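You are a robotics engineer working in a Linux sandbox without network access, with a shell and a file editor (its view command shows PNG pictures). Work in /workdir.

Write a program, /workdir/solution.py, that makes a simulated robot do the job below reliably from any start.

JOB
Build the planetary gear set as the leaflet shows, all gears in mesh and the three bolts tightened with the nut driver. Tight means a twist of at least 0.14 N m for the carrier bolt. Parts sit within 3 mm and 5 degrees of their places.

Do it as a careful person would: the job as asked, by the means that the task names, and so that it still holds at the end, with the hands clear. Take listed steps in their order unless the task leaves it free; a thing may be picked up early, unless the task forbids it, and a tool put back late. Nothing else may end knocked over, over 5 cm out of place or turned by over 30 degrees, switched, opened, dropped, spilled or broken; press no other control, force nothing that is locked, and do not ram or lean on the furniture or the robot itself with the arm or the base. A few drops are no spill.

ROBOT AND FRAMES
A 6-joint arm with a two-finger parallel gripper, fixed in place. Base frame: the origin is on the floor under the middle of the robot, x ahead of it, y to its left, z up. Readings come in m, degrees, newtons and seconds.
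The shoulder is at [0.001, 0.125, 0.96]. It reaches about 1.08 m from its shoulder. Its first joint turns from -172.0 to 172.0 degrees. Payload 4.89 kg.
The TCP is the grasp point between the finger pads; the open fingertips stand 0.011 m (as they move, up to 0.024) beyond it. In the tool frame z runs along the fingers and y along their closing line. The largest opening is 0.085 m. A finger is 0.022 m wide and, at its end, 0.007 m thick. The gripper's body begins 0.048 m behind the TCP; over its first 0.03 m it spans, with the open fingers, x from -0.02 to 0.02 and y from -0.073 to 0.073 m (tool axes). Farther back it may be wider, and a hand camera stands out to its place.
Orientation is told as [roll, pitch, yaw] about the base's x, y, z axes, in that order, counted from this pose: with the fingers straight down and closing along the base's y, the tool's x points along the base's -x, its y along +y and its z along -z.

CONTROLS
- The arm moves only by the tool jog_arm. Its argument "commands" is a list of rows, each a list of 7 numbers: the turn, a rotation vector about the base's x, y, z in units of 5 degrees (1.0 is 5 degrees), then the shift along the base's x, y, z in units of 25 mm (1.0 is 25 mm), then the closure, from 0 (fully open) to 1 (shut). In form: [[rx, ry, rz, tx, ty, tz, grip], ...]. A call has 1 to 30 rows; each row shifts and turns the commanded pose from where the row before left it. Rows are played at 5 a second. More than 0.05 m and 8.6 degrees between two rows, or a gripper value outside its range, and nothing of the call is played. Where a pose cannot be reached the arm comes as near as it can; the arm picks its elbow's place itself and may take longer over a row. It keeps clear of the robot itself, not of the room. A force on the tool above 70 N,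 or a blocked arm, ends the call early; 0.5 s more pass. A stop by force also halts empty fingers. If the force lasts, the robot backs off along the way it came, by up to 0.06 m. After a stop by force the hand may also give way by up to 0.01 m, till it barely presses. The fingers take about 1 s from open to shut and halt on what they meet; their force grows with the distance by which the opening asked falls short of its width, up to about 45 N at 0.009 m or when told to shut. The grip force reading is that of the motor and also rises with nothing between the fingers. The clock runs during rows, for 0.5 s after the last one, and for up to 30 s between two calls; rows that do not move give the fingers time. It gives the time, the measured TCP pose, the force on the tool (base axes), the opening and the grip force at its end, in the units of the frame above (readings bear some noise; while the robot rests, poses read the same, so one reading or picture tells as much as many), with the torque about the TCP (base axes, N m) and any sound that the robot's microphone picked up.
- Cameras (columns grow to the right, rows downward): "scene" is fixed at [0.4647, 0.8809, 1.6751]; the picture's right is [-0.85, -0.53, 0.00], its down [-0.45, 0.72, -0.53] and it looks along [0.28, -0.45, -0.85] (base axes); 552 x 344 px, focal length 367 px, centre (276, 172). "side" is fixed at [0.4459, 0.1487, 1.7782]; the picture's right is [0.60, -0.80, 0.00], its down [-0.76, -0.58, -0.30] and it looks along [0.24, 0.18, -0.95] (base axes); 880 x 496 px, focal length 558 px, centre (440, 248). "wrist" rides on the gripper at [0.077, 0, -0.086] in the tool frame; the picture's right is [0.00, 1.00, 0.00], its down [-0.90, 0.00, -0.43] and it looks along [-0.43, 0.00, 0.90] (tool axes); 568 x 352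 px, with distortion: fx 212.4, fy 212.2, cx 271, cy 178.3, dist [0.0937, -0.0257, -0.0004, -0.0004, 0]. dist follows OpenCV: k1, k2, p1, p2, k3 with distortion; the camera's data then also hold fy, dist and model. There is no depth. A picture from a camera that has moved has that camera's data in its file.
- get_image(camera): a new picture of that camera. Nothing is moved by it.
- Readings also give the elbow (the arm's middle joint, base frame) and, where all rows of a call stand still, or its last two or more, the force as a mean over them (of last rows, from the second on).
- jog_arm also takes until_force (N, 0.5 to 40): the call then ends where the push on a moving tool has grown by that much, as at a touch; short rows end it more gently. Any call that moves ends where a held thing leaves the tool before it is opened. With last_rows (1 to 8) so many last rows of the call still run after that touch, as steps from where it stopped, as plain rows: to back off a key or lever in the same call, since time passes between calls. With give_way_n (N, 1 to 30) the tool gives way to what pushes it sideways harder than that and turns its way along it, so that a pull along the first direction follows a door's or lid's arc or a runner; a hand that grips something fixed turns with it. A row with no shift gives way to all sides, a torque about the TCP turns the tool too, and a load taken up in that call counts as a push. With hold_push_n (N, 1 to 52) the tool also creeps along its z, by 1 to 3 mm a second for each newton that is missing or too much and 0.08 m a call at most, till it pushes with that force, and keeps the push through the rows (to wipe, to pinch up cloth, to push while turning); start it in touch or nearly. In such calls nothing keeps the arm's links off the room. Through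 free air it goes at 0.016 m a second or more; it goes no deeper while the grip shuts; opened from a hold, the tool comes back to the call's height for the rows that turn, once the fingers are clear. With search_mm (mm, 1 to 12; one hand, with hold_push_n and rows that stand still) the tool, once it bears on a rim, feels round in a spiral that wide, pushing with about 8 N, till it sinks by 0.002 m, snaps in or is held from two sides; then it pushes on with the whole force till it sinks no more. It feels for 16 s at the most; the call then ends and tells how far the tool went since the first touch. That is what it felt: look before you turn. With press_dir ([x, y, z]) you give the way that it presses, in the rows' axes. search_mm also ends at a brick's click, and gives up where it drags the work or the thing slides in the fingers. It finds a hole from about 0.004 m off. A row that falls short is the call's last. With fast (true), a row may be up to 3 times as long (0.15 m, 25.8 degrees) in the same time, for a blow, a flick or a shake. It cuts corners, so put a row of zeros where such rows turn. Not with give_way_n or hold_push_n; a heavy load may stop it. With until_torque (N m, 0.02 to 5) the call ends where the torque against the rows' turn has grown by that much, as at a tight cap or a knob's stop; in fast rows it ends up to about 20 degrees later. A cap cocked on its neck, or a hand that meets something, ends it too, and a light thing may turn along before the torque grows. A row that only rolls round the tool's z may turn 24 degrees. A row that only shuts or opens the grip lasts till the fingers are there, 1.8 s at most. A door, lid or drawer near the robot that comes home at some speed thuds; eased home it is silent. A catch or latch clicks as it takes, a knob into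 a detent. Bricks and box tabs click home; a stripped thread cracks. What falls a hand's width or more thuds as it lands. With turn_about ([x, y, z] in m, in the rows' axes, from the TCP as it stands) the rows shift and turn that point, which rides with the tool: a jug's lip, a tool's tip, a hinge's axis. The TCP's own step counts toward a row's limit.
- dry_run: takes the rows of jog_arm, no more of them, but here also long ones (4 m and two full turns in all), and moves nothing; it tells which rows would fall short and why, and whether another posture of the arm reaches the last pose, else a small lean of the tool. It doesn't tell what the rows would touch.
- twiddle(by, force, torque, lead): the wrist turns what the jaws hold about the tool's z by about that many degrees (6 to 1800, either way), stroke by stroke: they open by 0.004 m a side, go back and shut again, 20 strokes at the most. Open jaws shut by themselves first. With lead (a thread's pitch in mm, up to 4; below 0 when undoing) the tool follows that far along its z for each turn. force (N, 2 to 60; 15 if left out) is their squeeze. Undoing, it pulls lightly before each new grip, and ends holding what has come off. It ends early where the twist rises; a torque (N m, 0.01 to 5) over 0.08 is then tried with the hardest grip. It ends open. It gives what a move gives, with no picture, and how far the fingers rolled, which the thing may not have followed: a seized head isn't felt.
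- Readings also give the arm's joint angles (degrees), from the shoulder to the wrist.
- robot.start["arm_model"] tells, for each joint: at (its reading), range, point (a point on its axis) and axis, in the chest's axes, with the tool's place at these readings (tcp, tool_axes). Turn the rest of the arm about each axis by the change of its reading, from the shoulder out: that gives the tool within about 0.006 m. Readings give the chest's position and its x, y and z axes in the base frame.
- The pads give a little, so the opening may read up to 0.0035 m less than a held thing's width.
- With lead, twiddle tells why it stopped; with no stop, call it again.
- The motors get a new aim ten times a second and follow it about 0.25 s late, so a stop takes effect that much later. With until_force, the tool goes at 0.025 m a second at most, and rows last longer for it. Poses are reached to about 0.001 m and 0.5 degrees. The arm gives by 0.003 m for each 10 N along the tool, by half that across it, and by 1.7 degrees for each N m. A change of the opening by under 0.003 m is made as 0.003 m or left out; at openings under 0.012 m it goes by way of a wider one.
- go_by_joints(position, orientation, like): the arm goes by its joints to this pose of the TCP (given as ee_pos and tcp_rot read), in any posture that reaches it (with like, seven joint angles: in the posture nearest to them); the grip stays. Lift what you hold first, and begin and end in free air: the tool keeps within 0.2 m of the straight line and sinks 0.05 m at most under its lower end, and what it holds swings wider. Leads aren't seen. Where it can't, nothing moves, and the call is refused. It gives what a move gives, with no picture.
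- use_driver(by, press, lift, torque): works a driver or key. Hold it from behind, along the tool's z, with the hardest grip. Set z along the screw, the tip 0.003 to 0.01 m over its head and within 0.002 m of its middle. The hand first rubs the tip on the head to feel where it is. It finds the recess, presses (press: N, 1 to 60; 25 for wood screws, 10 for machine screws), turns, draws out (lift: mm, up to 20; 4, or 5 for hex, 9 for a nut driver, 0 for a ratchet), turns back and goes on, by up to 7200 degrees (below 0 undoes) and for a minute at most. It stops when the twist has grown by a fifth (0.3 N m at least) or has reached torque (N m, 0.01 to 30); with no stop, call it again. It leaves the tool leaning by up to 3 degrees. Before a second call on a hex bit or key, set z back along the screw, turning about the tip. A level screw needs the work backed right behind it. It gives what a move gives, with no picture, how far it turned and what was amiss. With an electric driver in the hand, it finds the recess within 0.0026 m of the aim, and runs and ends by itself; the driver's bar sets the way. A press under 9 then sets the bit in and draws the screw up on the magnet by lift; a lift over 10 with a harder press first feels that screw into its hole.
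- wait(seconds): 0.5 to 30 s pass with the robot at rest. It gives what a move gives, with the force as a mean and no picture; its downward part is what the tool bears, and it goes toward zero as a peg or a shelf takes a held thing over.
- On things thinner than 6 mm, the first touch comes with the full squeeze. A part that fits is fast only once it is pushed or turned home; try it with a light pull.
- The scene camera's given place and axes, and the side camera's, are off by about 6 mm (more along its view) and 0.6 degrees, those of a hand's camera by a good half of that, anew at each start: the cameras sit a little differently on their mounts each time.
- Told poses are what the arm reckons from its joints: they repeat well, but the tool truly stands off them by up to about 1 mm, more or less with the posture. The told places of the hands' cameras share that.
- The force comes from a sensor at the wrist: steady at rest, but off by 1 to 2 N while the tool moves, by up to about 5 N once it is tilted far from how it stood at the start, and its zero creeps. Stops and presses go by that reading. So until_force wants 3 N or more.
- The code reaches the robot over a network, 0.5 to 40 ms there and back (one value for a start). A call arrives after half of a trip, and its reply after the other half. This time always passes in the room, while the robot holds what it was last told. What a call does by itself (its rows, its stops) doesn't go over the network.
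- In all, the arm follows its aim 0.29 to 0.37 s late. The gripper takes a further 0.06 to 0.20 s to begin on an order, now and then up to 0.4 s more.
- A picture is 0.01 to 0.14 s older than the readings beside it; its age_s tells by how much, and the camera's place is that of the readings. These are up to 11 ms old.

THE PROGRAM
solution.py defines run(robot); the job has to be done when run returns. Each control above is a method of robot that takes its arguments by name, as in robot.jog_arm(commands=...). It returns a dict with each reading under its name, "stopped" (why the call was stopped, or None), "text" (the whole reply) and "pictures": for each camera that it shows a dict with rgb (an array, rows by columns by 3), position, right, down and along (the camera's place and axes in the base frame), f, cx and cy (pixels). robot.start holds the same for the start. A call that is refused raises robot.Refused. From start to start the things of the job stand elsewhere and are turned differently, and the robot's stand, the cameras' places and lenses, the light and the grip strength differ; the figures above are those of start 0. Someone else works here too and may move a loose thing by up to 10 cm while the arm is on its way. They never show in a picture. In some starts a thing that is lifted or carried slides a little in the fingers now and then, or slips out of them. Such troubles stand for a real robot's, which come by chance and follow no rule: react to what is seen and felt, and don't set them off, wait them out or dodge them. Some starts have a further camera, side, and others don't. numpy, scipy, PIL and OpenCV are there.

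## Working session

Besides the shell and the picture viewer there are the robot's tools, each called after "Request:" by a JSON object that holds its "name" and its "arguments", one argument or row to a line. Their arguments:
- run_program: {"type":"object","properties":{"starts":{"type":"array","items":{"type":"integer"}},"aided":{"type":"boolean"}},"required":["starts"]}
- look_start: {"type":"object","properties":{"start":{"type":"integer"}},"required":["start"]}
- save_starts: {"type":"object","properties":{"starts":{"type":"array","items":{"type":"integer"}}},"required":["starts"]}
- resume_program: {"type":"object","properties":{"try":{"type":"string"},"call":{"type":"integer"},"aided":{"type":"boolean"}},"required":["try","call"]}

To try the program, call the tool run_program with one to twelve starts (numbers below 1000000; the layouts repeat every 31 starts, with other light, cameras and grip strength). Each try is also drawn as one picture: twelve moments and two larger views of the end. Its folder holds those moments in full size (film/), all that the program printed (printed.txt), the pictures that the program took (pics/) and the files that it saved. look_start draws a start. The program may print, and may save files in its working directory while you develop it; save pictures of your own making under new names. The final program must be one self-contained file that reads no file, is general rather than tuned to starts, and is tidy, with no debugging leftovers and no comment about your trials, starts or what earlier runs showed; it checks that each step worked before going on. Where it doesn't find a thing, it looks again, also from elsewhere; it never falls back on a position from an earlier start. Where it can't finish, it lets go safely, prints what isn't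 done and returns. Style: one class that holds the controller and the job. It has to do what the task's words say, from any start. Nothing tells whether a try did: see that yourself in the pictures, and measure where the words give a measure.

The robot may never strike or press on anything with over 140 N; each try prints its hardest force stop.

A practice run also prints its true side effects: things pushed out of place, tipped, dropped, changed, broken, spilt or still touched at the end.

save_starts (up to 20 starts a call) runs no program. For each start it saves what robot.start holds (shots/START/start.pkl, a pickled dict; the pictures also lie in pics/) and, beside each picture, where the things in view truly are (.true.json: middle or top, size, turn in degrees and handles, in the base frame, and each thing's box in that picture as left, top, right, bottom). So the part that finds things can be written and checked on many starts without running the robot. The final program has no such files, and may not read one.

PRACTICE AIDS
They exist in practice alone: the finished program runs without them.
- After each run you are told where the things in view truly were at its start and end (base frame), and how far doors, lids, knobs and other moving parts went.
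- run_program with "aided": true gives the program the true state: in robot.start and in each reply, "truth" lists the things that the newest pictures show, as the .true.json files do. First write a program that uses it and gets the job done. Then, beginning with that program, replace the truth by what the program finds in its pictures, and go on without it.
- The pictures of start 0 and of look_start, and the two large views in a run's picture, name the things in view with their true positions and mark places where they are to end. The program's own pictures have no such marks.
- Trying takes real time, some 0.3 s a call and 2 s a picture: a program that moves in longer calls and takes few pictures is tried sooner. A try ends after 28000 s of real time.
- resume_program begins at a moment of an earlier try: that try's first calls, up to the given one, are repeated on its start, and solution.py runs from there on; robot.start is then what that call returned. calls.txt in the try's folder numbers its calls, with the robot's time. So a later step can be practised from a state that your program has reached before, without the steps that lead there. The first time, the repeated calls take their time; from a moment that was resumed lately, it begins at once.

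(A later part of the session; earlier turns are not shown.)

```bash
cd /workdir; ls; wc -l src/*; cat mk.sh; cat src/e_robot.py src/f_grasps.py
```

```text
dev
lib0.py
mk.sh
pics
runs
shots
show_truth.py
solution.py
src
start0
summ.py
   95 src/a_geometry.py
  147 src/b_parts.py
  222 src/c_vision.py
  291 src/d_survey.py
  183 src/e_robot.py
   93 src/f_grasps.py
  709 src/g_builder.py
 1740 total
#!/bin/bash
# mk.sh final | dev [extra.py]
cd /workdir
python3 - "$@" <<'PY'
import sys,glob
src='\n'.join(open(f).read().strip('\n')+'\n\n' for f in sorted(glob.glob('src/*.py'))).rstrip('\n')+'\n'
if sys.argv[1]=='dev':
    src+=open('dev/wrap.py').read()
    if len(sys.argv)>2: src+=open(sys.argv[2]).read()
compile(src,'solution.py','exec'); open('solution.py','w').write(src)
PY

# ---------------------------------------------------------------- the arm and the room that it needs

SHOULDER = np.array([60.0, 0.0, 960.0])
UPPER_ARM, FOREARM, WRIST_OFFSET, WRIST_LINK, TOOL_LENGTH = 425.0, 392.0, 134.0, 100.0, 242.0
LINK_RADIUS, HOUSING = 58.0, 30.0
FULL_SPAN = UPPER_ARM + FOREARM
FULL_OPENING, PAD_WIDTH = 85.0, 22.0
MARGINS = (2, 4, 8, 14, 22)


def arm_at(hand):
    """How far the arm is stretched at a hand pose, the angles of its end joints and the middles of its links."""
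    tool = hand_frame(hand)
    wrist = tool.origin - TOOL_LENGTH * tool.axes[:, 2]
    swing = bearing(wrist - SHOULDER) - np.degrees(np.arcsin(WRIST_OFFSET / max(level_gap(wrist, SHOULDER), WRIST_OFFSET)))
    side = heading(swing + 90)
    link = unit(np.cross(tool.axes[:, 2], side))
    end = wrist - WRIST_LINK * link - WRIST_OFFSET * side
    span = np.linalg.norm(end - SHOULDER)
    inward = unit(SHOULDER - end)
    bend = np.arccos(np.clip((FOREARM ** 2 + span ** 2 - UPPER_ARM ** 2) / (2 * FOREARM * span), -1, 1))
    forearm = np.cos(bend) * inward + np.sin(bend) * np.cross(side, inward)
    links = np.vstack([wrist - np.outer([0, 0.5 * WRIST_LINK, WRIST_LINK, WRIST_LINK + HOUSING], link),
                       wrist + np.outer([50, -HOUSING], tool.axes[:, 2]),
                       end + np.outer([0.5 * WRIST_OFFSET, -HOUSING], side), np.linspace(end, end + 250 * forearm, 6)])
    return Record(span=span, swing=swing, twist=bearing(-link @ tool.axes * [1, -1, 1]), links=links)


def reachable(hand, reserve=4.0):
    arm = arm_at(hand)
    return (190 + 10 * reserve < arm.span < FULL_SPAN - reserve
            and abs(arm.twist) < 172 - 2 * reserve and abs(arm.swing) < 165)


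def unwound(hand):
    """The same hand pose, with the yaw at which the last joint takes it."""
    arm = arm_at(hand)
    yaw = arm.swing - arm.twist
    return np.array([*hand[:3], yaw + wrap(hand[3] - yaw), *hand[4:]])


def hand_at(pose):
    """The hand pose of a tool frame."""
    angles = Rotation.from_matrix(pose.axes @ FINGERS_DOWN).as_euler("xyz", degrees=True)
    return unwound(np.concatenate([pose.origin, angles[::-1]]))


def hand_holding(grip, pose):
    """The hand pose that brings a part to a pose, given the part's pose in the tool frame."""
    return hand_at(compose(pose, relative(grip, frame(ORIGIN))))


def upright_pitch(grip):
    """The pitch of the hand at which a held part is upright."""
    return hand_holding(grip, frame(ORIGIN))[4]


def shifted(hand, shift):
    return hand + np.concatenate([shift, np.zeros(3)])


def orbited(hand, point, turn):
    """A hand pose, carried round the vertical through a point."""
    return unwound(np.array([*(point + turned(turn) @ (hand[:3] - point)), hand[3] + turn, *hand[4:]]))


def within_reach(hand):
    """A hand pose, drawn in toward the shoulder if the arm would be fully stretched there."""
    for _ in range(12):
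        if arm_at(shifted(hand, 15 * UP)).span > FULL_SPAN - 4:
            hand = shifted(hand, 6 * heading(bearing(SHOULDER - hand[:3])))
    return hand


def fingertip(opening):
    """How far the fingertips stand beyond the TCP; they swing on an arc."""
    return float(np.interp(opening, [0, 13, 26, 38, 51, 68, 85], [23.8, 24.1, 23.6, 22.5, 20.6, 16.7, 10.9]))


def loft(first, second, counts):
    """Points that fill the body between two rectangles, each given as (x from, x to, y from, y to, z)."""
    layers = np.linspace(first, second, counts[2])
    return np.vstack([corners(np.linspace(*row[:2], counts[0]), np.linspace(*row[2:4], counts[1]), row[4:]) for row in layers])


@functools.lru_cache(maxsize=None)
def gripper(opening):
    """The fingers and the rest of the hand as convex sets of points in the tool frame."""
    tip, half = fingertip(opening), opening / 2
    knuckle = (-15, 15, half, half + 23, tip - 40)
    joint = (-21, 21, max(half - 12, 0), half + 35, tip - 58)
    finger = [loft((-11, 11, half, half + 7, tip), (-11, 11, half, half + 8, tip - 40), (6, 3, 9)),
              loft((-8, 8, half + 1, half + 11, tip - 8), knuckle, (4, 3, 7))]
    linkage = [loft(knuckle, joint, (4, 4, 3)), loft(joint, (-21, 21, 0, half + 35, -78), (4, 6, 4))]
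    sides = np.array([[1, 1, 1], [1, -1, 1]])
    return Record(
        fingers=[side * points for side in sides for points in finger],
        linkage=[side * points for side in sides for points in linkage],
        body=np.vstack([*(circle(41, z, 20) for z in range(-85, -190, -13)),
                        loft((-54, -35, -20, 20, -83), (-54, -35, -20, 20, -128), (2, 4, 4)),
                        loft((62, 90, -14, 14, -80), (72, 100, -14, 14, -115), (3, 3, 4))]))


def relief_of(chart, surroundings, things):
    """The heights of everything on the bench, widened by each of the margins and by the arm's radius."""
    heights = surroundings.copy()
    solids = [points for thing in things for points in bodies(thing.shape, thing.pose)]
    for points in sorted(solids, key=lambda points: points[:, 2].max()):
        cv2.fillConvexPoly(heights, cv2.convexHull(cells_of(chart, points)), float(points[:, 2].max()))
    heights = np.maximum(heights, surroundings)
    sizes = [2 * int(margin / chart.cell) + 1 for margin in (*MARGINS, LINK_RADIUS)]
    return Record(chart=chart, layers=[cv2.dilate(heights, cv2.getStructuringElement(cv2.MORPH_ELLIPSE, (size, size)))
                                       for size in sizes])


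def lift_needed(relief, hand, opening, level, load=()):
    """How far a hand, with the points of its load, has to rise to keep the margin of this level."""
    tool, parts = hand_frame(hand), gripper(round(opening))
    groups = [(to_world(tool, np.vstack([*parts.fingers, *load])), level),
              (to_world(tool, np.vstack([*parts.linkage, parts.body])) - 4 * UP, min(level + 2, len(MARGINS) - 1)),
              (arm_at(hand).links - LINK_RADIUS * UP, -1)]
    return max((look_up(relief.chart, relief.layers[layer], points) - points[:, 2]).max() for points, layer in groups)


def margin_at(relief, hand, opening):
    """The widest margin that a hand keeps on its way down to a pose, or 0 if it can't get there."""
    margin = 0
    if reachable(hand) and reachable(shifted(hand, 60 * UP)):
        for level, width in enumerate(MARGINS[:-1]):
            if lift_needed(relief, hand, opening, level) > 0:
                break
            margin = width
    return margin


def crowding(thing, hand, opening):
    """A measure of how near the hand comes to the round pieces of a thing; a touch counts as 1."""
    parts = gripper(round(opening))
    points = to_world(relative(thing.pose, hand_frame(hand)), np.vstack([*parts.fingers, *parts.linkage, parts.body]))
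    total = 0.0
    for piece in (piece for piece in thing.shape if piece.bottom is not None and piece.radius):
        radii = level_gap(points, piece.middle)
        total += np.exp(-np.max([radii - piece.radius, piece.inner - radii, points[:, 2] - piece.top], axis=0).min() / 3)
    return total


def pad_chord(drop, pitch):
    """Where a level line, at a height above a pad's lowest corner, enters and leaves the pad."""
    tilt = np.radians(max(abs(pitch), 1e-3))
    behind = drop * np.tan(tilt)
    return -behind, min(drop / np.tan(tilt), PAD_WIDTH / np.cos(tilt) - behind)


def pinching(point, drop, width, yaw, pitch):
    """The hand pose at which the pads meet on a point, with their lowest corners a drop below it."""
    side = 1 if pitch >= 0 else -1
    corner = point - drop * UP + side * np.mean(pad_chord(drop, pitch)) * heading(yaw)
    origin = corner - turned(yaw, pitch) @ FINGERS_DOWN @ [-side * PAD_WIDTH / 2, 0, fingertip(width)]
    return unwound(np.array([*origin, yaw, pitch, 0.0]))


def path_between(start, goal, height_needed):
    """Hand poses that lead from one to another over everything in between, or None.

    Where the straight way is out of reach, the path bulges in or out, and the hand stands upright on the way.
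    """
    middle = (start + goal) / 2
    inward = unit((SHOULDER - middle[:3]) * [1, 1, 0])
    for righting, bulge in itertools.product((0, 1), (0, 60, 140, -80, 240, -200)):
        length = level_gap(start, goal) + np.pi * abs(bulge)
        turn = np.linalg.norm(goal[3:] - start[3:]) + np.pi * righting * np.abs([start[4:], goal[4:]]).max()
        shares = np.linspace(0, 1, 2 + int(max(length / 30, turn / 7.5)))[:, None]
        path = start + shares * (goal - start)
        path[:, :3] += bulge * np.sin(np.pi * shares) * inward
        path[:, 4:] *= 1 - righting * np.sin(np.pi * shares)
        heights = np.array([max(hand[2], height_needed(hand)) for hand in path])
        steps = np.abs(np.arange(len(path))[:, None] - np.arange(len(path)))
        path[:, 2] = (heights - 15 * np.maximum(steps - 1, 0)).max(axis=1)
        twists = [arm_at(hand).twist for hand in path]
        if all(reachable(hand, 0) for hand in path) and np.abs(np.diff(twists)).max() < 90:
            return path
    return None

# ---------------------------------------------------------------- ways to take a part

FIT, RAISE, MOVE = "fit", "raise", "move"


def grasp_of(thing, purpose, cost, point, drop, yaw, pitch, width=None):
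    """A way to take a thing: to fit it, to raise it upright or only to move it to a better place."""
    width = width or thing.kind.grip[0]
    hand = pinching(point, drop, width, yaw, pitch)
    cost += 0.02 * abs(wrap(yaw - bearing(point - SHOULDER))) + 0.5 * (pitch < 0)
    return Record(purpose=purpose, cost=cost, point=point, hand=hand, width=width)


def leaning(pose, lean):
    """The pose of a driver in its stand, tipped toward the shoulder."""
    axis = heading(bearing(pose.origin - SHOULDER) - 90)
    return nudged(pose, np.concatenate([ORIGIN, lean * axis]), pose.origin + 16 * UP)


def upright_grasps(thing, floor):
    kind, spin = thing.kind, spin_of(thing.pose)
    _, contact, tips = kind.grip
    point = to_world(thing.pose, contact * UP)
    drop = min(contact - tips, point[2] - floor + (0.9 if kind is WASHER else -0.3))
    for lean, turn in itertools.product((2, 4) if kind is DRIVER else (), (90, -90)):
        grasp, pose = grasp_of(thing, FIT, 15 * lean, point, drop, bearing(point - SHOULDER) + turn, 0), leaning(thing.pose, lean)
        yield changed(grasp, pose=pose, point=to_world(pose, contact * UP),
                      hand=hand_holding(relative(hand_frame(grasp.hand), thing.pose), pose))
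    for yaw in spin + np.arange(0, 360, 15 if kind is RING else 12):
        if kind is RING:
            yield from (grasp_of(thing, purpose, cost, point + RING_WALL * heading(yaw + turn), drop, yaw, pitch)
                        for turn in (90, -90) for purpose, cost, pitch in ((FIT, 0, 0), (MOVE, 200, 20), (MOVE, 200, -20)))
            continue
        for pitch in (0, 8, -8, 16, -16, 25, -25, 33, -33, 40, -40, 46):
            direct = abs(pitch) < (20 if kind is WASHER else 1)
            yield grasp_of(thing, FIT if direct else MOVE, abs(pitch) + 200 * (not direct), point,
                           drop if direct else min(drop + 2, point[2] - floor - 1, contact - 6.5 * (kind is PLATE)), yaw, pitch)


def fallen_grasps(thing, floor):
    """Ways to take a tilted thing, with the closing line across its axis, so that it can be set down level."""
    for grasp in upright_grasps(thing, floor):
        skew = abs(heading(grasp.hand[3] + 90) @ thing.pose.axes[:, 2])
        pitch = upright_pitch(relative(hand_frame(grasp.hand), thing.pose))
        if skew < 0.2 and abs(pitch) < 45:
            yield changed(grasp, purpose=MOVE, cost=100 * skew + abs(pitch) + abs(grasp.hand[4]) / 2)


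def inverted_grasps(thing, floor):
    point = to_world(thing.pose, 21 * UP)
    for yaw, pitch in itertools.product(np.arange(0, 360, 12), (0, 15, -15, 30, -30, 42)):
        yield grasp_of(thing, MOVE, 200 + abs(pitch), point, point[2] - floor - 1, yaw, pitch)


def side_grasps(thing, floor):
    kind, ends = thing.kind, [thing.pose]
    if kind is NEEDLE:
        ends.append(compose(thing.pose, frame(kind.height * UP, turned(pitch=180))))
    for pose in ends:
        yaw = bearing(pose.axes[:, 2])
        edge = to_world(pose, kind.side_grip * UP)
        depth = min(edge[2] - floor - 1, kind.radius - 0.5, 10)
        ways = [(RAISE, 160 - pitch, 0, pitch) for pitch in (60, 53, 46)]
        ways += [(MOVE, 200 + abs(pitch) + abs(wrap(turn, 180)), turn, pitch)
                 for turn in (0, 15, -15, 30, -30, 180, 165, 195, 150, 210) for pitch in (0, 15, -15, 28, -28, 38, -38, 45)]
        for (purpose, cost, turn, pitch), drop in itertools.product(ways, (depth, depth - 2)):
            behind, ahead = pad_chord(drop, pitch)
            point = edge + ((ahead - behind) / 2 - 2 * (purpose == MOVE) - 0.2 * abs(wrap(turn, 180))) * heading(yaw)
            grasp = grasp_of(thing, purpose, cost + 3 * (depth - drop), point, drop, yaw + turn, pitch)
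            yield changed(grasp, pose=pose)
        crosswise = (90, 100, 80, -90, -100, -80) if kind.height < 30 else ()
        for turn, pitch in itertools.product(crosswise, (0, 15, -15, 28, -28, 38, -38, 45)):
            yield grasp_of(thing, MOVE, 250 + abs(pitch) + 2 * abs(abs(turn) - 90), middle_of(thing), depth,
                           yaw + turn, pitch, kind.height)


def best_grasp(thing, floor, relief):
    """The cheapest way to take a thing that keeps clear of all else, or None."""
    lean = lean_of(thing.pose)
    ways = upright_grasps if lean < 45 else side_grasps if lean < 135 else inverted_grasps
    if thing.fallen and lean < 50:
        ways = fallen_grasps
    best = None
    for grasp in sorted(ways(thing, floor), key=lambda grasp: grasp.cost):
        if best and grasp.cost >= best.cost:
            break
        for play, penalty in ((12, 0), (6, 8)):
            margin = margin_at(relief, grasp.hand, grasp.width + play)
            cost = grasp.cost + penalty + {2: 12, 4: 5, 8: 1, 14: 0}.get(margin, np.inf)
            if cost < (best.cost if best else np.inf):
                best = Record(**{"pose": thing.pose, **vars(grasp), "cost": cost, "opening": grasp.width + play})
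    return best
```

```bash
cd /workdir; cat src/g_builder.py | head -420
```

```text
# ---------------------------------------------------------------- the controller and the job

ROOM = chart_of((-1200, -1200), (1260, 1200), 10)
FINAL_TWIST = 0.24
DRIVER_REACH = 91.0
DRIVER_PUSH, GIVE_PER_NEWTON = 12.0, 0.45
ROUND_SHIFTS = np.vstack([ORIGIN, circle(1.0, count=4), circle(1.8, count=6), circle(3.0, count=10)])
LONG_SHIFTS = sorted([*corners(range(-6, 7, 2), (0,), (0,)), *corners(range(-3, 4, 2), (-1.4, 1.4), (0,))], key=np.linalg.norm)


class GearSetBuilder:
    """Drives the robot through the leaflet's steps.  A step that goes wrong raises RuntimeError and is tried anew."""

    def __init__(self, robot):
        self.robot = robot
        self.read(robot.start)
        self.aim = self.hand.copy()
        self.closure = 0.0
        self.mount = np.zeros(6)
        self.bench = NOMINAL_BENCH_HEIGHT
        self.chart = ROOM
        self.bench_seen = np.zeros(ROOM.size, bool)
        self.surroundings = np.full(self.chart.size, self.bench, np.float32)
        self.inland = None
        self.things = []
        self.fitted = []
        self.held = None
        self.empty_spots = []
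        self.slip = None
        self.free_bench = None
        self.seat_in_doubt = False
        self.surveys = 0

    # ------------------------------------------------------------ moving

    def read(self, reply):
        self.reply = reply
        self.hand = unwound(np.concatenate([1000 * np.asarray(reply["ee_pos"]), reply["tcp_rot"][::-1]]))
        self.opening = 1000 * reply["opening"]

    def play(self, path, **options):
        """Plays a row for each hand pose of a path; tells whether the hand got to its end."""
        rows = []
        for hand in path:
            turn = Rotation.from_matrix(turned(*hand[3:]) @ turned(*self.aim[3:]).T).as_rotvec(degrees=True)
            rows.append([*map(float, turn / 5), *map(float, (hand[:3] - self.aim[:3]) / 25), self.closure])
            self.aim = hand.copy()
        for first in range(0, len(rows), 30):
            self.read(self.robot.jog_arm(commands=rows[first:first + 30], **options))
            if self.held and self.opening < self.held.width - 3.6:
                self.slip = Record(kind=self.held.kind, place=np.array([*self.hand[:2], self.bench]))
                self.aim, self.held = self.hand.copy(), None
                raise RuntimeError(f"the {self.slip.kind.name} slipped out of the fingers")
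            if self.reply["stopped"] or "out of reach" in self.reply["text"]:
                self.aim = self.hand.copy()
                return False
        return True

    def line(self, start, goal, step=30.0):
        count = int(max(np.linalg.norm(goal[:3] - start[:3]) / step, np.linalg.norm(goal[3:] - start[3:]) / 7.5)) + 1
        return list(np.linspace(start, goal, count + 1)[1:])

    def follow(self, path):
        """Follows a path through free air, and takes out the drift between the aim and the hand."""
        if not self.play([*path, path[-1]]):
            raise RuntimeError("the arm was stopped on its way")
        drift = np.concatenate([self.hand[:3] - self.aim[:3], wrap(self.hand[3:] - self.aim[3:])])
        self.aim += 0.6 * drift * (np.abs(drift) > 0.4)

    def move(self, goal, step=30.0):
        self.follow(self.line(self.aim, goal, step))

    def rise(self, height):
        self.move(shifted(self.aim, height * UP), 15)

    def lower(self, height, force=5.0, step=3.0):
        """Lowers the hand to a height or to a touch, and tells how far above that height it ends."""
        goal = np.array([*self.aim[:2], height, *self.aim[3:]])
        if not self.play(self.line(self.aim, goal, step), until_force=force):
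            self.aim = np.array([*goal[:2], self.hand[2], *goal[3:]])
        return self.hand[2] - height

    def load(self):
        """The points of what the hand holds, in the tool frame."""
        return bodies(self.held.kind.shape, self.held.grip) if self.held else []

    def relief(self, without=None):
        return relief_of(self.chart, self.surroundings, [thing for thing in self.things if thing is not without])

    def travel(self, goal):
        """Takes the hand over everything on the bench to a pose in free air."""
        relief, load, start = self.relief(), self.load(), self.aim
        opening = min(self.opening, FULL_OPENING)
        lowest = np.vstack([*gripper(round(opening)).fingers, *load])

        def height_needed(hand):
            over_parts = self.bench + SUN.height - to_world(hand_frame(hand), lowest)[:, 2].min()
            away = min(level_gap(hand, start), level_gap(hand, goal)) > 70
            return hand[2] + 8 + max(lift_needed(relief, hand, opening, 3, load), over_parts if away else -np.inf)

        path = path_between(start, unwound(goal), height_needed)
        if path is None:
            raise RuntimeError("there is no way for the arm to a pose")
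        end = np.array([*goal[:3], *path[-1][3:]])
        self.follow(self.line(start, path[0], 20) + list(path) + self.line(path[-1], end, 20))

    def open_to(self, opening):
        self.closure = float(np.clip(1 - opening / FULL_OPENING, 0, 1))
        self.play([self.aim])

    def let_go(self, play=6.0):
        width, self.held = self.held.width, None
        self.open_to(width + play)

    # ------------------------------------------------------------ looking

    def look(self):
        """A view of the wrist camera, in which the gripper hides what lies behind it."""
        picture = self.robot.get_image(camera="wrist")["pictures"]["wrist"]
        tool, parts = hand_frame(self.hand), gripper(round(self.opening))
        view = hidden(make_view(picture, self.mount), [to_world(tool, points) for points in parts.fingers + parts.linkage])
        return changed(view, tool=tool)

    def past_load(self, view):
        """A view in which the held part hides what lies behind it."""
        return hidden(view, [to_world(view.tool, points) for points in self.load()])

    def look_from(self, hand):
        """A view from a pose, or from as much higher as keeps the hand clear."""
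        lift = lift_needed(self.relief(), hand, self.opening, 2, self.load())
        self.travel(within_reach(shifted(hand, max(lift + 5, 0) * UP)))
        return self.look()

    def beside(self, hand):
        """A second pose from which to see what lies under a hand pose."""
        relief = self.relief()
        ahead, left = heading(hand[3]), heading(hand[3] + 90)
        poses = [shifted(hand, shift + 10 * UP) for shift in (60 * ahead, 50 * left, -50 * left, -45 * ahead)]
        poses = [pose for pose in poses if reachable(pose) and reachable(shifted(pose, 40 * UP))] or [shifted(hand, 25 * UP)]
        return min(poses, key=lambda pose: max(lift_needed(relief, pose, self.opening, 2, self.load()), 15))

    def viewpoints(self):
        """Hand poses, high over the bench as far as it has been seen, that show all of it."""
        bench = ROOM.points[self.bench_seen]
        if len(bench) == 0:
            raise RuntimeError("the bench is not in sight")
        from_walls = depth_within(ROOM, area_of(ROOM, np.vstack([bench, SHOULDER])))
        from_bench = depth_within(ROOM, ~area_of(ROOM, bench))
        poses = []
        for radius, step, pitch in ((500, 20, 10), (650, -16, 10), (790, 13, 0)):
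            for yaw in np.arange(-150, 150, abs(step))[::np.sign(step)] + (self.surveys * 0.4 * step) % abs(step):
                point = SHOULDER * [1, 1, 0] + radius * heading(yaw) + (self.bench + 230) * UP
                if look_up(ROOM, from_walls, point) > 70 and look_up(ROOM, from_bench, point) < 40:
                    poses.append(np.array([*point, yaw, pitch, 0.0]))
        return poses

    def survey(self):
        """Looks over the whole bench and notes where everything is."""
        if not self.held:
            self.open_to(FULL_OPENING)
        scene, views, visited = make_view(self.robot.start["pictures"]["scene"], np.zeros(6)), [], []
        for _ in range(4):
            self.bench_seen |= bare_bench([scene] + views, ROOM, self.bench)
            for pose in self.viewpoints():
                if not any(np.allclose(pose, other) for other in visited):
                    self.travel(pose)
                    views.append(self.past_load(self.look()))
                    visited.append(pose)
        self.surveys += 1
        self.take_stock(views)
        return views

    def take_stock(self, views):
        """Finds the things in the views, and takes all else that isn't bench for an obstacle."""
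        bench = ROOM.points[self.bench_seen]
        chart = chart_of(bench.min(axis=0) - 80, bench.max(axis=0) + 80, 2.0)
        bare = bare_bench(views, chart, self.bench)
        self.things = find_things(views, chart, self.bench, bare, self.things, self.fitted, [self.held] if self.held else [])
        if self.slip and self.slip.kind.colour != "brass":
            self.seek_fallen(views)
        top = area_of(chart, chart.points[bare])
        floor = area_of(chart, np.vstack([chart.points[bare], SHOULDER])) & ~top
        for thing in self.things:
            bare |= depth_within(chart, ~footprint(chart, thing)) < (70 if thing.kind is DRIVER else 14)
        depth = depth_within(chart, ~bare & ~floor)
        bulky = depth_within(chart, depth < 14) < 16
        self.surroundings = (self.bench + bulky * np.interp(depth, [0, 20, 150], [8, 88, 270])).astype(np.float32)
        self.chart, self.inland = chart, depth_within(chart, top)

    def seek_fallen(self, views):
        """Looks on top of the other things for the part that slipped out, unless all of its kind are accounted for."""
        kind = self.slip.kind
        sure = [thing.pose for thing in self.things if thing.kind is kind and thing.score > (0.4 if kind is DRIVER else 0.55)]
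        sure += [compose(self.the(CARRIER).pose, part.seat) for part in self.fitted if part.kind is kind]
        if self.held or len(sure) >= kind.count:
            return
        views = [hidden(view, [points for pose in sure for points in bodies(kind.shape, pose)]) for view in views]
        found = find_fallen(views, *self.free_bench, kind, self.slip.place)
        rivals = [thing for thing in self.things if thing.kind is kind and overlap(thing, found)]
        if found.score > max([0.42] + [rival.score + 0.1 for rival in rivals]):
            self.things = [thing for thing in self.things if all(thing is not rival for rival in rivals)] + [found]

    def the(self, kind):
        for thing in self.things:
            if thing.kind is kind:
                return thing
        raise RuntimeError(f"the {kind.name} is not in sight")

    def calibrate(self, far_views):
        """Finds the camera's true mount and the bench's height by looking at the carrier from all sides."""
        carrier = self.the(CARRIER)
        outward = bearing(carrier.pose.origin - SHOULDER)
        views = [self.look_from(np.array([*(carrier.pose.origin + height * UP + pitch * heading(outward + turn)),
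                                          outward + turn, pitch, 0.0]))
                 for turn, pitch, height in ((0, 0, 130), (-120, 20, 90), (-60, 0, 70), (0, -15, 90), (60, 0, 70), (120, 20, 90))]
        views += best_views(far_views, carrier.pose.origin, 2)

        def sightings(spin):
            guesses = [nudged(carrier.pose, np.array([0, 0, lift, 0, 0, spin + turn]))
                       for lift in (-8, -4, 0, 4, 8) for turn in (-4, 0, 4)]
            return [recognise([view], CARRIER, CARRIER.shape, guesses, 16) for view in views]

        found = max(sightings(0), sightings(60), key=lambda found: sum(thing.score for thing in found))
        views, poses = [view for view, thing in zip(views, found) if thing.score > 0.45], [
            refine([view], CARRIER.shape, thing.pose, (5, 5, 5, 2, 2, 2)) for view, thing in zip(views, found) if thing.score > 0.45]
        if len(views) < 6:
            raise RuntimeError("the carrier is not where it was seen")
        marks = np.vstack([PINS + PIN_TOP * UP, POSTS + POST_TOP * UP, circle(CARRIER.radius, CARRIER_FLOOR, 4)])
        mount, pose = fit_mount(views, poses, marks)
        if score_of([mounted(view, mount) for view in views], CARRIER.shape, pose) < 0.5:
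            raise RuntimeError("the views of the carrier don't agree")
        self.mount, self.bench = mount, pose.origin[2]
        self.take_stock([mounted(view, mount) for view in far_views])
        self.free_bench = self.chart, (self.surroundings < self.bench + 1) & (self.inland > 0)

    def floor_under(self, thing):
        others = [other for other in self.things if other is not thing]
        return floor_at(middle_of(thing), self.bench, others) if thing.kind.radius < 30 else self.bench

    def measure(self, thing, views):
        """Finds a thing anew in close views; a small one may turn out to be of the other small kind."""
        spot = middle_of(thing)
        spot[2] = self.floor_under(thing)
        small = thing.kind.colour == "brass"
        if small and thing.shape is not BOLT_HEAD:
            rivals = [recognise_small(views, kind, spot, 16, [thing.pose] * (kind is thing.kind and lean_of(thing.pose) > 45))
                      for kind in (NEEDLE, BOLT)]
        else:
            rivals = [] if thing.fallen else [recognise(views, thing.kind, thing.shape, poses_near(thing), 8)]
        slipped = self.slip and self.slip.kind is thing.kind and not small and lean_of(thing.pose) < 45
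        if thing.fallen or slipped and rivals[0].score < 0.6:
            contact = to_world(thing.pose, thing.kind.grip[1] * UP)
            rivals.append(recognise_fallen(views, thing.kind, np.array([*contact[:2], self.bench]), 10))
        found = max(rivals, key=lambda rival: rival.score - 0.12 * rival.fallen)
        faint = small or thing.kind is RING or lean_of(thing.pose) > 45
        if found.score < (0.3 if faint and not found.fallen else 0.4):
            self.empty_spots.append(spot)
            raise RuntimeError(f"the {thing.kind.name} is not where it was seen")
        if not found.fallen:
            found = settled(views, found, spot[2])
        if found.kind.teeth and lean_of(found.pose) < 45:
            found.pose = compose(found.pose, frame(ORIGIN, turned(tooth_phase(views, found.pose, found.kind.teeth)[0])))
        vars(thing).update(vars(found), checked=True)

    # ------------------------------------------------------------ taking and setting down

    def plan_grasp(self, thing):
        floor = min(self.floor_under(thing), self.bench + CARRIER_FLOOR)
        return best_grasp(thing, floor + 0.01, self.relief(without=thing))

    def approach(self, thing):
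        """Brings the open hand over a thing and measures it from there; gives the way to take it, if there is one."""
        grasp, seen = self.plan_grasp(thing), []
        for last in (False, False, True) if grasp else ():
            self.open_to(max(grasp.opening, 50))
            hover = shifted(grasp.hand, 45 * UP)
            turns = (35, -35) if grasp.purpose == RAISE else (70, -70) if self.has_misled(thing) else ()
            sides = [orbited(hover, grasp.point, turn) for turn in turns]
            sides = [pose for pose in sides if reachable(shifted(pose, 40 * UP), 8)] or [self.beside(hover)]
            views = [self.look_from(pose) for pose in (*sides, hover)]
            seen += views
            self.measure(thing, seen if last else views)
            grasp = self.plan_grasp(thing)
            if not grasp or np.abs(grasp.hand[3:] - hover[3:]).max() < 32 and level_gap(grasp.hand, hover) < 40:
                break
            if last:
                self.travel(shifted(grasp.hand, 45 * UP))
        return grasp

    def has_misled(self, thing):
        """Whether a thing was missed or looked for in vain at the place of this one."""
        return any(level_gap(spot, middle_of(thing)) < 10 for spot in self.empty_spots)

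    def pick(self, thing, grasp):
        self.open_to(grasp.opening)
        self.move(np.array([*grasp.hand[:2], self.aim[2], *grasp.hand[3:]]))
        if self.lower(grasp.hand[2]) > 2:
            self.rise(40)
            raise RuntimeError(f"the fingers met something beside the {thing.kind.name}")
        self.open_to(0)
        if abs(self.opening + 1 - grasp.width) > (5 if grasp.purpose == MOVE else 3.5):
            self.empty_spots.append(middle_of(thing))
            self.open_to(grasp.opening)
            self.rise(40)
            raise RuntimeError(f"the fingers missed the {thing.kind.name}")
        self.things = [other for other in self.things if other is not thing]
        tool = hand_frame(self.hand)
        grip = relative(tool, grasp.pose)
        grip.origin[1] -= relative(tool, frame(grasp.point)).origin[1]
        pitch = grasp.hand[4]
        if grasp.purpose != MOVE or thing.fallen and lean_of(thing.pose) < 50:
            pitch = upright_pitch(grip)
        elif lean_of(thing.pose) > 135:
            pitch -= 60 * np.sign(pitch - 1)
        self.held = Record(kind=thing.kind, grip=grip, width=self.opening, purpose=grasp.purpose, release_pitch=pitch, seen=False)
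        self.rise(15)

    def free_spots(self, room):
        """Places of the bench that have some room round them and lie well within reach, the nearest first."""
        relief = self.relief()
        space = np.minimum(depth_within(self.chart, relief.layers[0] < self.bench + 1), self.inland - 30)[::10, ::10]
        points = self.chart.points[::10, ::10] + self.bench * UP
        reach = level_gap(points, SHOULDER)
        usable = (space > room) & (reach > 480) & (reach < 830)
        costs = level_gap(points, self.aim) - 5 * np.minimum(space, room + 45)
        return points[usable][np.argsort(costs[usable])]

    def landing(self, hand):
        """A hand pose, moved up or down until the held part or a finger rests on the bench."""
        points = to_world(hand_frame(hand), np.vstack([*gripper(round(self.held.width)).fingers, *self.load()]))
        return shifted(hand, (self.bench - points[:, 2].min()) * UP)

    def set_down(self):
        """Sets the held part on a free place from which it can be taken well."""
        kind, grip, pitch, relief = self.held.kind, self.held.grip, self.held.release_pitch, self.relief()
        for spot in self.free_spots(kind.radius + 15)[:120:3]:
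            outward = bearing(spot - SHOULDER)
            for yaw in sorted(outward + np.arange(0, 360, 30), key=lambda yaw: abs(wrap(yaw - self.aim[3]))):
                hand = np.array([0, 0, 0, yaw, pitch, 0.0])
                hand = self.landing(unwound(shifted(hand, spot - to_world(compose(hand_frame(hand), grip), kind.middle * UP))))
                thing = thing_of(kind, kind.shape, compose(hand_frame(hand), grip))
                if margin_at(relief, shifted(hand, UP), self.held.width + 12) < 8:
                    continue
                if 55 < lean_of(thing.pose) < 115:
                    ways = [way for way in side_grasps(thing, self.bench + 0.01) if way.purpose == RAISE]
                    if margin_at(relief, ways[0].hand, 30) < 14:
                        continue
                self.travel(shifted(hand, 12 * UP))
                self.lower(hand[2] - 2, 4)
                self.let_go(12)
                if lean_of(thing.pose) < 45:
                    thing.pose.axes = turned(spin_of(thing.pose))
                self.things.append(thing)
                self.rise(35)
                return thing
        raise RuntimeError(f"there is no free place for the {kind.name}")

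    def stand_in_rack(self):
        """Stands the held bolt in a free hole of the block's rack."""
        block, depth = self.the(BLOCK), 8
        taken = [middle_of(thing) for thing in self.things if thing is not block]
        hole = max(RACK_HOLES, key=lambda hole: min(level_gap(taken, to_world(block.pose, hole)).min(), 40))
        self.check_grip([self.look()])
        goal = self.way_to_seat(block, frame(hole + (RACK_TOP - depth) * UP), np.arange(0, 360, 10))
        self.views_over(shifted(hand_holding(self.held.grip, compose(block.pose, goal)), 30 * UP), block)
        self.insert(compose(block.pose, goal), depth)
        self.let_go(8)
        self.things.append(racked_bolt(block, hole))
        self.things[-1].pose.axes = block.pose.axes @ goal.axes
        self.rise(35)
        return self.things[-1]

    def stand_driver(self):
        """Puts the held driver into its stand, turned as it was if it came from there, and leaning if the stand is far off."""
        stand, spins = self.the(STAND), [0] if self.held.purpose == FIT else np.arange(0, 360, 10)
        self.check_grip([self.look()])
        for lean in (0, 2, 4, 6):
            seat = leaning(frame(stand.pose.origin), lean)
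            hands = [hand_holding(self.held.grip, compose(seat, frame(ORIGIN, turned(spin)))) for spin in spins]
            if min(arm_at(shifted(hand, 60 * UP)).span for hand in hands) < FULL_SPAN - 6:
                break
        goal = self.way_to_seat(stand, relative(stand.pose, seat), spins)
        self.views_over(shifted(hand_holding(self.held.grip, compose(stand.pose, goal)), 55 * UP), stand)
        self.insert(compose(stand.pose, goal), 22)
        self.let_go(12)
        self.things.append(thing_of(DRIVER, DRIVER_HANDLE, frame(stand.pose.origin)))
        self.rise(60)
        self.measure(self.things[-1], [self.look()])
        return self.things[-1]

    def put_down(self):
        """Frees the hand of what it holds, and gives that thing."""
        if self.held.kind is DRIVER and self.held.purpose != MOVE:
            return self.stand_driver()
        if self.held.kind is BOLT and self.held.purpose != MOVE:
            return self.stand_in_rack()
        return self.set_down()

    def take(self, kind):
        """Takes a loose part of a kind, first moving it or standing it up if it can't be used as it is."""
        waiting = self.candidates(kind)
        for _ in range(12):
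            if not waiting:
                break
            thing = waiting.pop(0)
            grasp = self.approach(thing)
            if grasp and thing.kind is kind:
                self.pick(thing, grasp)
                if grasp.purpose == FIT:
                    return
                waiting.insert(0, self.put_down())
        raise RuntimeError(f"there is no {kind.name} in sight that the fingers can take")

    def candidates(self, kind):
        """The loose things that may be of a kind, the likeliest first."""
        def doubt(thing):
            return self.has_misled(thing), thing.score < 0.35, thing.kind is not kind, level_gap(thing.pose.origin, SHOULDER)

        alike = [thing for thing in self.things
```

```bash
cd /workdir; sed -n '420,720p' src/g_builder.py
```

```text
        alike = [thing for thing in self.things
                 if thing.kind is kind or thing.kind.colour == kind.colour == "brass" and not thing.checked]
        return sorted(alike, key=doubt)

    # ------------------------------------------------------------ fitting

    def way_to_seat(self, base, seat, spins):
        """A seat in a thing, turned by that one of the spins which leaves the hand the most room."""
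        relief, opening, options = self.relief(without=base), self.held.width + 6, []
        for spin in spins:
            goal = compose(seat, frame(ORIGIN, turned(spin)))
            hand = hand_holding(self.held.grip, compose(base.pose, goal))
            margin = margin_at(relief, hand, opening)
            if margin:
                cost = crowding(base, hand, opening) + 1 / margin + 0.001 * abs(wrap(hand[3] - bearing(hand[:3] - SHOULDER)))
                options.append((cost, spin, goal))
        if not options:
            raise RuntimeError(f"the hand has no room to seat the {self.held.kind.name}")
        return min(options)[-1]

    def check_grip(self, views):
        """Measures the held part's pose in the fingers."""
        kind, grip = self.held.kind, self.held.grip
        local = suited([changed(view, eye=relative(view.tool, frame(view.eye)).origin, axes=view.axes @ view.tool.axes)
                        for view in views], kind)
        if kind is RING:
            pivot = (fingertip(self.held.width) - 5) * UP
            guesses = [nudged(grip, np.array([0, 0, 0, sag, 0, turn]), pivot)
                       for sag in np.arange(-4, 4.1, 0.5) for turn in np.arange(-3, 3.1, 0.75)]
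            grip = refine(local, kind.shape, search(local, kind.shape, guesses, 0), (0.3, 0.3, 0.2, 1, 0.5, 1), pivot)
        elif kind is BOLT and self.held.purpose == RAISE:
            pivot = to_world(grip, (kind.grip[1] - 1) * UP)
            guesses = [nudged(grip, np.array([*(slide * grip.axes[:, 2]), skew, tilt, 0]), pivot)
                       for tilt in range(-42, 43, 3) for slide in (-1, 0, 1) for skew in (0, 6, -6)]
            found = refine(local, kind.shape, search(local, kind.shape, guesses, 0), (0.5, 0.6, 0.5, 6, 5, 2), pivot)
            if not self.held.seen or score_of(local, kind.shape, found) > score_of(local, kind.shape, grip) + 0.15:
                grip = found
        elif kind is DRIVER and self.held.purpose == FIT:
            local, pivot = [changed(view, clear=np.ones_like(view.clear)) for view in local[-1:]], 10 * UP
            straight = Rotation.align_vectors([-UP], [grip.axes[:, 2]])[0].as_matrix() @ grip.axes
            guesses = [nudged(frame((DRIVER_REACH + slide) * UP, straight), np.array([0, 0, 0, 0, tilt, 0]), pivot)
                       for slide in range(-14, 17) for tilt in np.arange(-12, 12.1, 1.5)]
            grip = refine(local, DRIVER_ENDS, search(local, DRIVER_ENDS, guesses, 0), (0, 0, 3, 0, 3, 0), pivot)
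        elif kind not in (BOLT, DRIVER):
            slid = search(local, kind.shape, [frame(grip.origin + slide * UP, grip.axes) for slide in np.arange(-2, 15, 0.5)], 1)
            grip = slid if slid.origin[2] - grip.origin[2] > 2.9 else grip
            grip = refine(local, kind.shape, search(local, kind.shape, [grip], 3, 0.5), (2, 2, 0, 0, 0, 2 * (kind is PLATE)))
        self.held.grip, self.held.seen = grip, True

    def views_over(self, hand, thing):
        """Two views from over a hand pose, in which a thing and the held part are measured."""
        views = [self.look_from(self.beside(hand)), self.look_from(hand)]
        self.check_grip(views)
        views = [self.past_load(view) for view in views]
        self.measure(thing, views)
        return views

    def planet_phase(self, views):
        """The mean angle by which the fitted planets' teeth stand off the carrier's axes."""
        carrier = self.the(CARRIER)
        phases = [tooth_phase(views, compose(carrier.pose, frame(pin + GEAR_SEAT * UP)), PLANET.teeth) for pin in PINS]
        teeth = PLANET.teeth.count
        return bearing(sum(clarity * heading(teeth * phase) for phase, clarity in phases)) / teeth

    def bring(self, pose):
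        """Moves the held part to a pose, as exactly as the arm's steps allow."""
        goal = hand_holding(self.held.grip, pose)
        goal[3] = self.aim[3] + wrap(goal[3] - self.aim[3])
        for _ in range(3):
            self.move(goal)
            if level_gap(pose.origin, compose(hand_frame(self.hand), self.held.grip).origin) < 0.65:
                break

    def insert(self, seat, depth):
        """Lowers the held part into a seat that it meets at a depth above it, feeling round if it lands on a rim.

        A part that was raised from its side turns in the fingers at a light push, so it is lowered more gently.
        """
        kind, raised = self.held.kind, self.held.purpose == RAISE
        enough = 2 if kind in (PLATE, BOLT) else max(depth - 8, depth / 2)
        overshoot = 0 if kind.drop else 1.5
        tries = [(shift, 0) for shift in (LONG_SHIFTS if raised else ROUND_SHIFTS)]
        if kind in (SUN, RING):
            tries[5:5] = [(ORIGIN, share * 360 / kind.teeth.count) for share in (0.2, -0.2, 0.4, -0.4)]
        for shift, turn in tries:
            height = hand_holding(self.held.grip, seat)[2]
            self.bring(frame(seat.origin + (depth + 3) * UP + turned(self.aim[3]) @ shift, turned(turn) @ seat.axes))
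            left = self.lower(height - overshoot, *((4, 1.2) if raised else (8, 3))) - overshoot
            if 2 < left < depth - 5:
                left = self.lower(height - overshoot, 8 if raised else 15) - overshoot
            if left < enough:
                return
            self.move(np.array([*self.aim[:2], height + depth + 3, *self.aim[3:]]))
            if kind is DRIVER and not raised:
                self.check_grip([self.look()])
        raise RuntimeError(f"the {kind.name} doesn't go into its seat")

    def bring_to_seat(self, kind, seat, depth):
        """Takes a part and lets it go in a seat, which is given in the carrier's frame."""
        self.take(kind)
        if kind is RING:
            self.check_grip([self.look()])
        carrier = self.the(CARRIER)
        period = kind.period or (360 / kind.teeth.count if kind.teeth else 5)
        goal = self.way_to_seat(carrier, frame(seat.origin + kind.drop * UP, seat.axes), np.arange(0, 360, period))
        hover = hand_holding(self.held.grip, compose(carrier.pose, goal))
        self.seat_in_doubt = True
        views = self.views_over(shifted(hover, max(depth + 12, 35) * UP), carrier)
        if kind in (SUN, RING):
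            ratio = PLANET.teeth.count / kind.teeth.count * (1 if kind is RING else -1)
            goal = self.way_to_seat(carrier, goal, ratio * self.planet_phase(views) + period * np.arange(-1, 2))
        self.insert(compose(carrier.pose, goal), depth - kind.drop)
        if kind is BOLT:
            self.start_thread()
        else:
            self.let_go(4 if kind is RING else 6)
        self.rise(45)

    def start_thread(self):
        """Gives the held bolt its first turn with the fingers, which end open."""
        self.held = None
        self.read(self.robot.twiddle(by=360, lead=THREAD_PITCH))
        self.aim, self.closure = self.hand.copy(), 1 - self.opening / FULL_OPENING

    def sits(self, kind, seat, view):
        """Whether a view shows a part of a kind in a seat."""
        carrier = self.the(CARRIER)
        shape = assembly_shape(self.fitted) + placed(kind.shape, seat, 0)
        carrier.pose = refine([view], shape, carrier.pose, (2, 2, 0, 0, 0, 2))
        shape = [changed(piece, weight=0) for piece in carrier.shape] + placed(kind.shape, seat)
        pose = refine(suited([view], kind), shape, carrier.pose, (2, 2, 0, 0, 0, 0))
        teeth_show = not kind.teeth or tooth_phase([view], compose(pose, seat), kind.teeth)[1] > 0.07
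        outline_shows = score_of(suited([view], kind), shape, pose) > (0.28 if kind is BOLT else 0.39)
        return teeth_show and outline_shows and level_gap(pose.origin, carrier.pose.origin) < 2.2

    def seen_in_seat(self, kind, seat):
        """Whether a part is seen in its seat from where the hand is, or else from another side."""
        others = [unwound(shifted(self.aim + turn * YAW, 10 * UP)) for turn in (90, -90)]
        views = itertools.chain([self.look()], map(self.look_from, filter(reachable, others)))
        return any(self.sits(kind, seat, view) for view in views)

    def fit(self, kind, seat, depth):
        """Fits a part into a seat, unless an earlier try has left one there."""
        if self.seat_in_doubt:
            over = to_world(self.the(CARRIER).pose, seat.origin + (kind.height + 50) * UP)
            self.travel(np.array([*over, bearing(over - SHOULDER), 0.0, 0.0]))
        if not (self.seat_in_doubt and self.seen_in_seat(kind, seat)):
            self.bring_to_seat(kind, seat, depth)
            if not self.seen_in_seat(kind, seat):
                raise RuntimeError(f"the {kind.name} doesn't sit in its seat")
        self.seat_in_doubt, carrier = False, self.the(CARRIER)
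        self.fitted.append(Record(kind=kind, seat=seat, carrier_spin=spin_of(carrier.pose)))
        carrier.shape = assembly_shape(self.fitted)

    # ------------------------------------------------------------ tightening

    def tighten(self, post):
        """Runs a started bolt down with the nut driver, stroke by stroke, and draws it tight."""
        if not self.held:
            self.take(DRIVER)
        carrier, seat = self.the(CARRIER), frame(post + SOCKET_SEAT * UP)
        goal = compose(carrier.pose, self.way_to_seat(carrier, seat, np.arange(0, 360, 30)))
        self.views_over(shifted(hand_holding(self.held.grip, goal), 45 * UP), carrier)
        shifts = itertools.cycle(np.vstack([circle(1.3, count=6), ORIGIN, circle(2.6, count=8), ORIGIN]))
        shift, lowest, misses = ORIGIN, np.inf, 0
        for _ in range(26):
            socket = self.held.grip.origin
            if abs(socket[2] - DRIVER_REACH) > 9 or misses > 1 and abs(socket[0]) > 2.5 or misses > 9:
                raise RuntimeError("the nut driver has shifted in the fingers")
            home = to_world(carrier.pose, seat.origin) + shift + socket[2] * UP
            if self.stroke(home):
                self.rise(25)
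                bolt = next(part for part in self.fitted if part.kind is BOLT and level_gap(part.seat.origin, post) < 1)
                bolt.seat = frame(post + TIGHT_TIP * UP)
                carrier.shape = assembly_shape(self.fitted)
                return
            level = self.hand[2] - home[2]
            if level < SOCKET_DEPTH - 3 or level < lowest - 0.3:
                misses = 0
            else:
                shift, misses = next(shifts) if misses else shift, misses + 1
            if level > SOCKET_DEPTH - 3:
                lowest = min(lowest, level)
            self.check_grip([self.look()])
        raise RuntimeError("a bolt doesn't come tight")

    def stroke(self, home):
        """Lifts the driver, winds the wrist back and turns the bolt; tells whether that has made it tight.

        home is the place of the hand when the socket sits on the tight bolt.
        """
        height = min(self.hand[2] + SOCKET_DEPTH + 3, home[2] + SOCKET_DEPTH + THREAD_LENGTH + 3)
        self.move(np.array([*home[:2], height, self.aim[3], 0, 0]))
        wound = arm_at(self.aim).swing + 162
        self.follow([self.aim + turn * YAW for turn in np.linspace(0, wound - self.aim[3], 17)[1:]])
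        rest = self.reply["moment"][2]
        if self.play([self.aim - turn * YAW for turn in range(10, 301, 10)], hold_push_n=DRIVER_PUSH, until_torque=0.1):
            self.aim[2] = self.hand[2] - GIVE_PER_NEWTON * DRIVER_PUSH
            return False
        self.lower(self.hand[2] - SOCKET_DEPTH, 6)
        for _ in range(int(min(170 - arm_at(self.aim).twist, 36) / 3)):
            self.play([self.aim - 3 * YAW] * 3)
            if self.reply["moment"][2] - rest > FINAL_TWIST:
                self.move(self.aim + 3 * YAW)
                return True
        return False

    def put_driver_back(self):
        if not self.held and lean_of(self.the(DRIVER).pose) > 45:
            self.take(DRIVER)
        if self.held:
            self.stand_driver()

    # ------------------------------------------------------------ the job

    def steps(self):
        """The leaflet's steps, each with what it achieves."""
        def fitting(kind, places, height, depth, spin=0.0):
            for place in places:
                seat = frame(place + height * UP, turned(spin))
                yield f"fit a {kind.name}", functools.partial(self.fit, kind, seat, depth)

        yield "find the parts", lambda: self.calibrate(self.survey())
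        yield from fitting(WASHER, [ORIGIN], CARRIER_FLOOR, 15)
        yield from fitting(WASHER, PINS, CARRIER_FLOOR, 25)
        yield from fitting(NEEDLE, PINS, GEAR_SEAT, 23)
        yield from fitting(PLANET, PINS, GEAR_SEAT, 23)
        yield from fitting(SUN, [ORIGIN], GEAR_SEAT, 18)
        yield from fitting(RING, [ORIGIN], CARRIER_FLOOR, 20, 3.75)
        yield from fitting(PLATE, [ORIGIN], POST_TOP, 37)
        yield from fitting(BOLT, POSTS, TIGHT_TIP + THREAD_LENGTH, 10)
        for post in POSTS:
            yield "tighten a bolt", functools.partial(self.tighten, post)
        yield "put the nut driver back", self.put_driver_back
        yield from fitting(THRUST, [ORIGIN], POST_TOP + PLATE.height, 17)

    def back_off(self):
        """Takes the hand up to where it is clear of all parts, and draws it in if the arm is at full stretch."""
        self.aim = self.hand.copy()
        way = self.line(self.aim, shifted(self.aim, max(self.bench + 170 - self.aim[2], 0) * UP), 15)
        self.play([within_reach(hand) for hand in way])

    def recover(self):
        """Draws the hand back, puts down what it still holds and looks over the bench anew."""
        self.back_off()
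        if self.held and self.held.purpose == RAISE:
            self.held.purpose, self.held.release_pitch = MOVE, min(upright_pitch(self.held.grip) + 90, 60)
        if self.held:
            with contextlib.suppress(RuntimeError):
                self.put_down()
            self.back_off()
        self.survey()
        if self.held:
            self.put_down()

    def attempt(self, step):
        """Does a step, trying anew after a trouble; gives the last trouble if it can't be done."""
        trouble = None
        for _ in range(10):
            try:
                if trouble:
                    self.recover()
                step()
                return None
            except (RuntimeError, ValueError, self.robot.Refused) as error:
                trouble = error
        return trouble

    def withdraw(self):
        """Lets go safely of whatever is held and takes the hand clear."""
        if self.held and self.attempt(lambda: self.held and self.put_down()) and self.held:
            self.lower(self.landing(self.aim)[2] - 2, 4)
            self.let_go(12)
        self.back_off()

    def build(self):
        steps = list(self.steps())
        while steps:
            trouble = self.attempt(steps[0][1])
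            if trouble:
                print(f"Stopped because {trouble}. Not done: {'; '.join(name for name, _ in steps)}.")
                break
            steps.pop(0)
        else:
            print("The gear set is built and its bolts are tight.")
        self.withdraw()


def run(robot):
    GearSetBuilder(robot).build()
```

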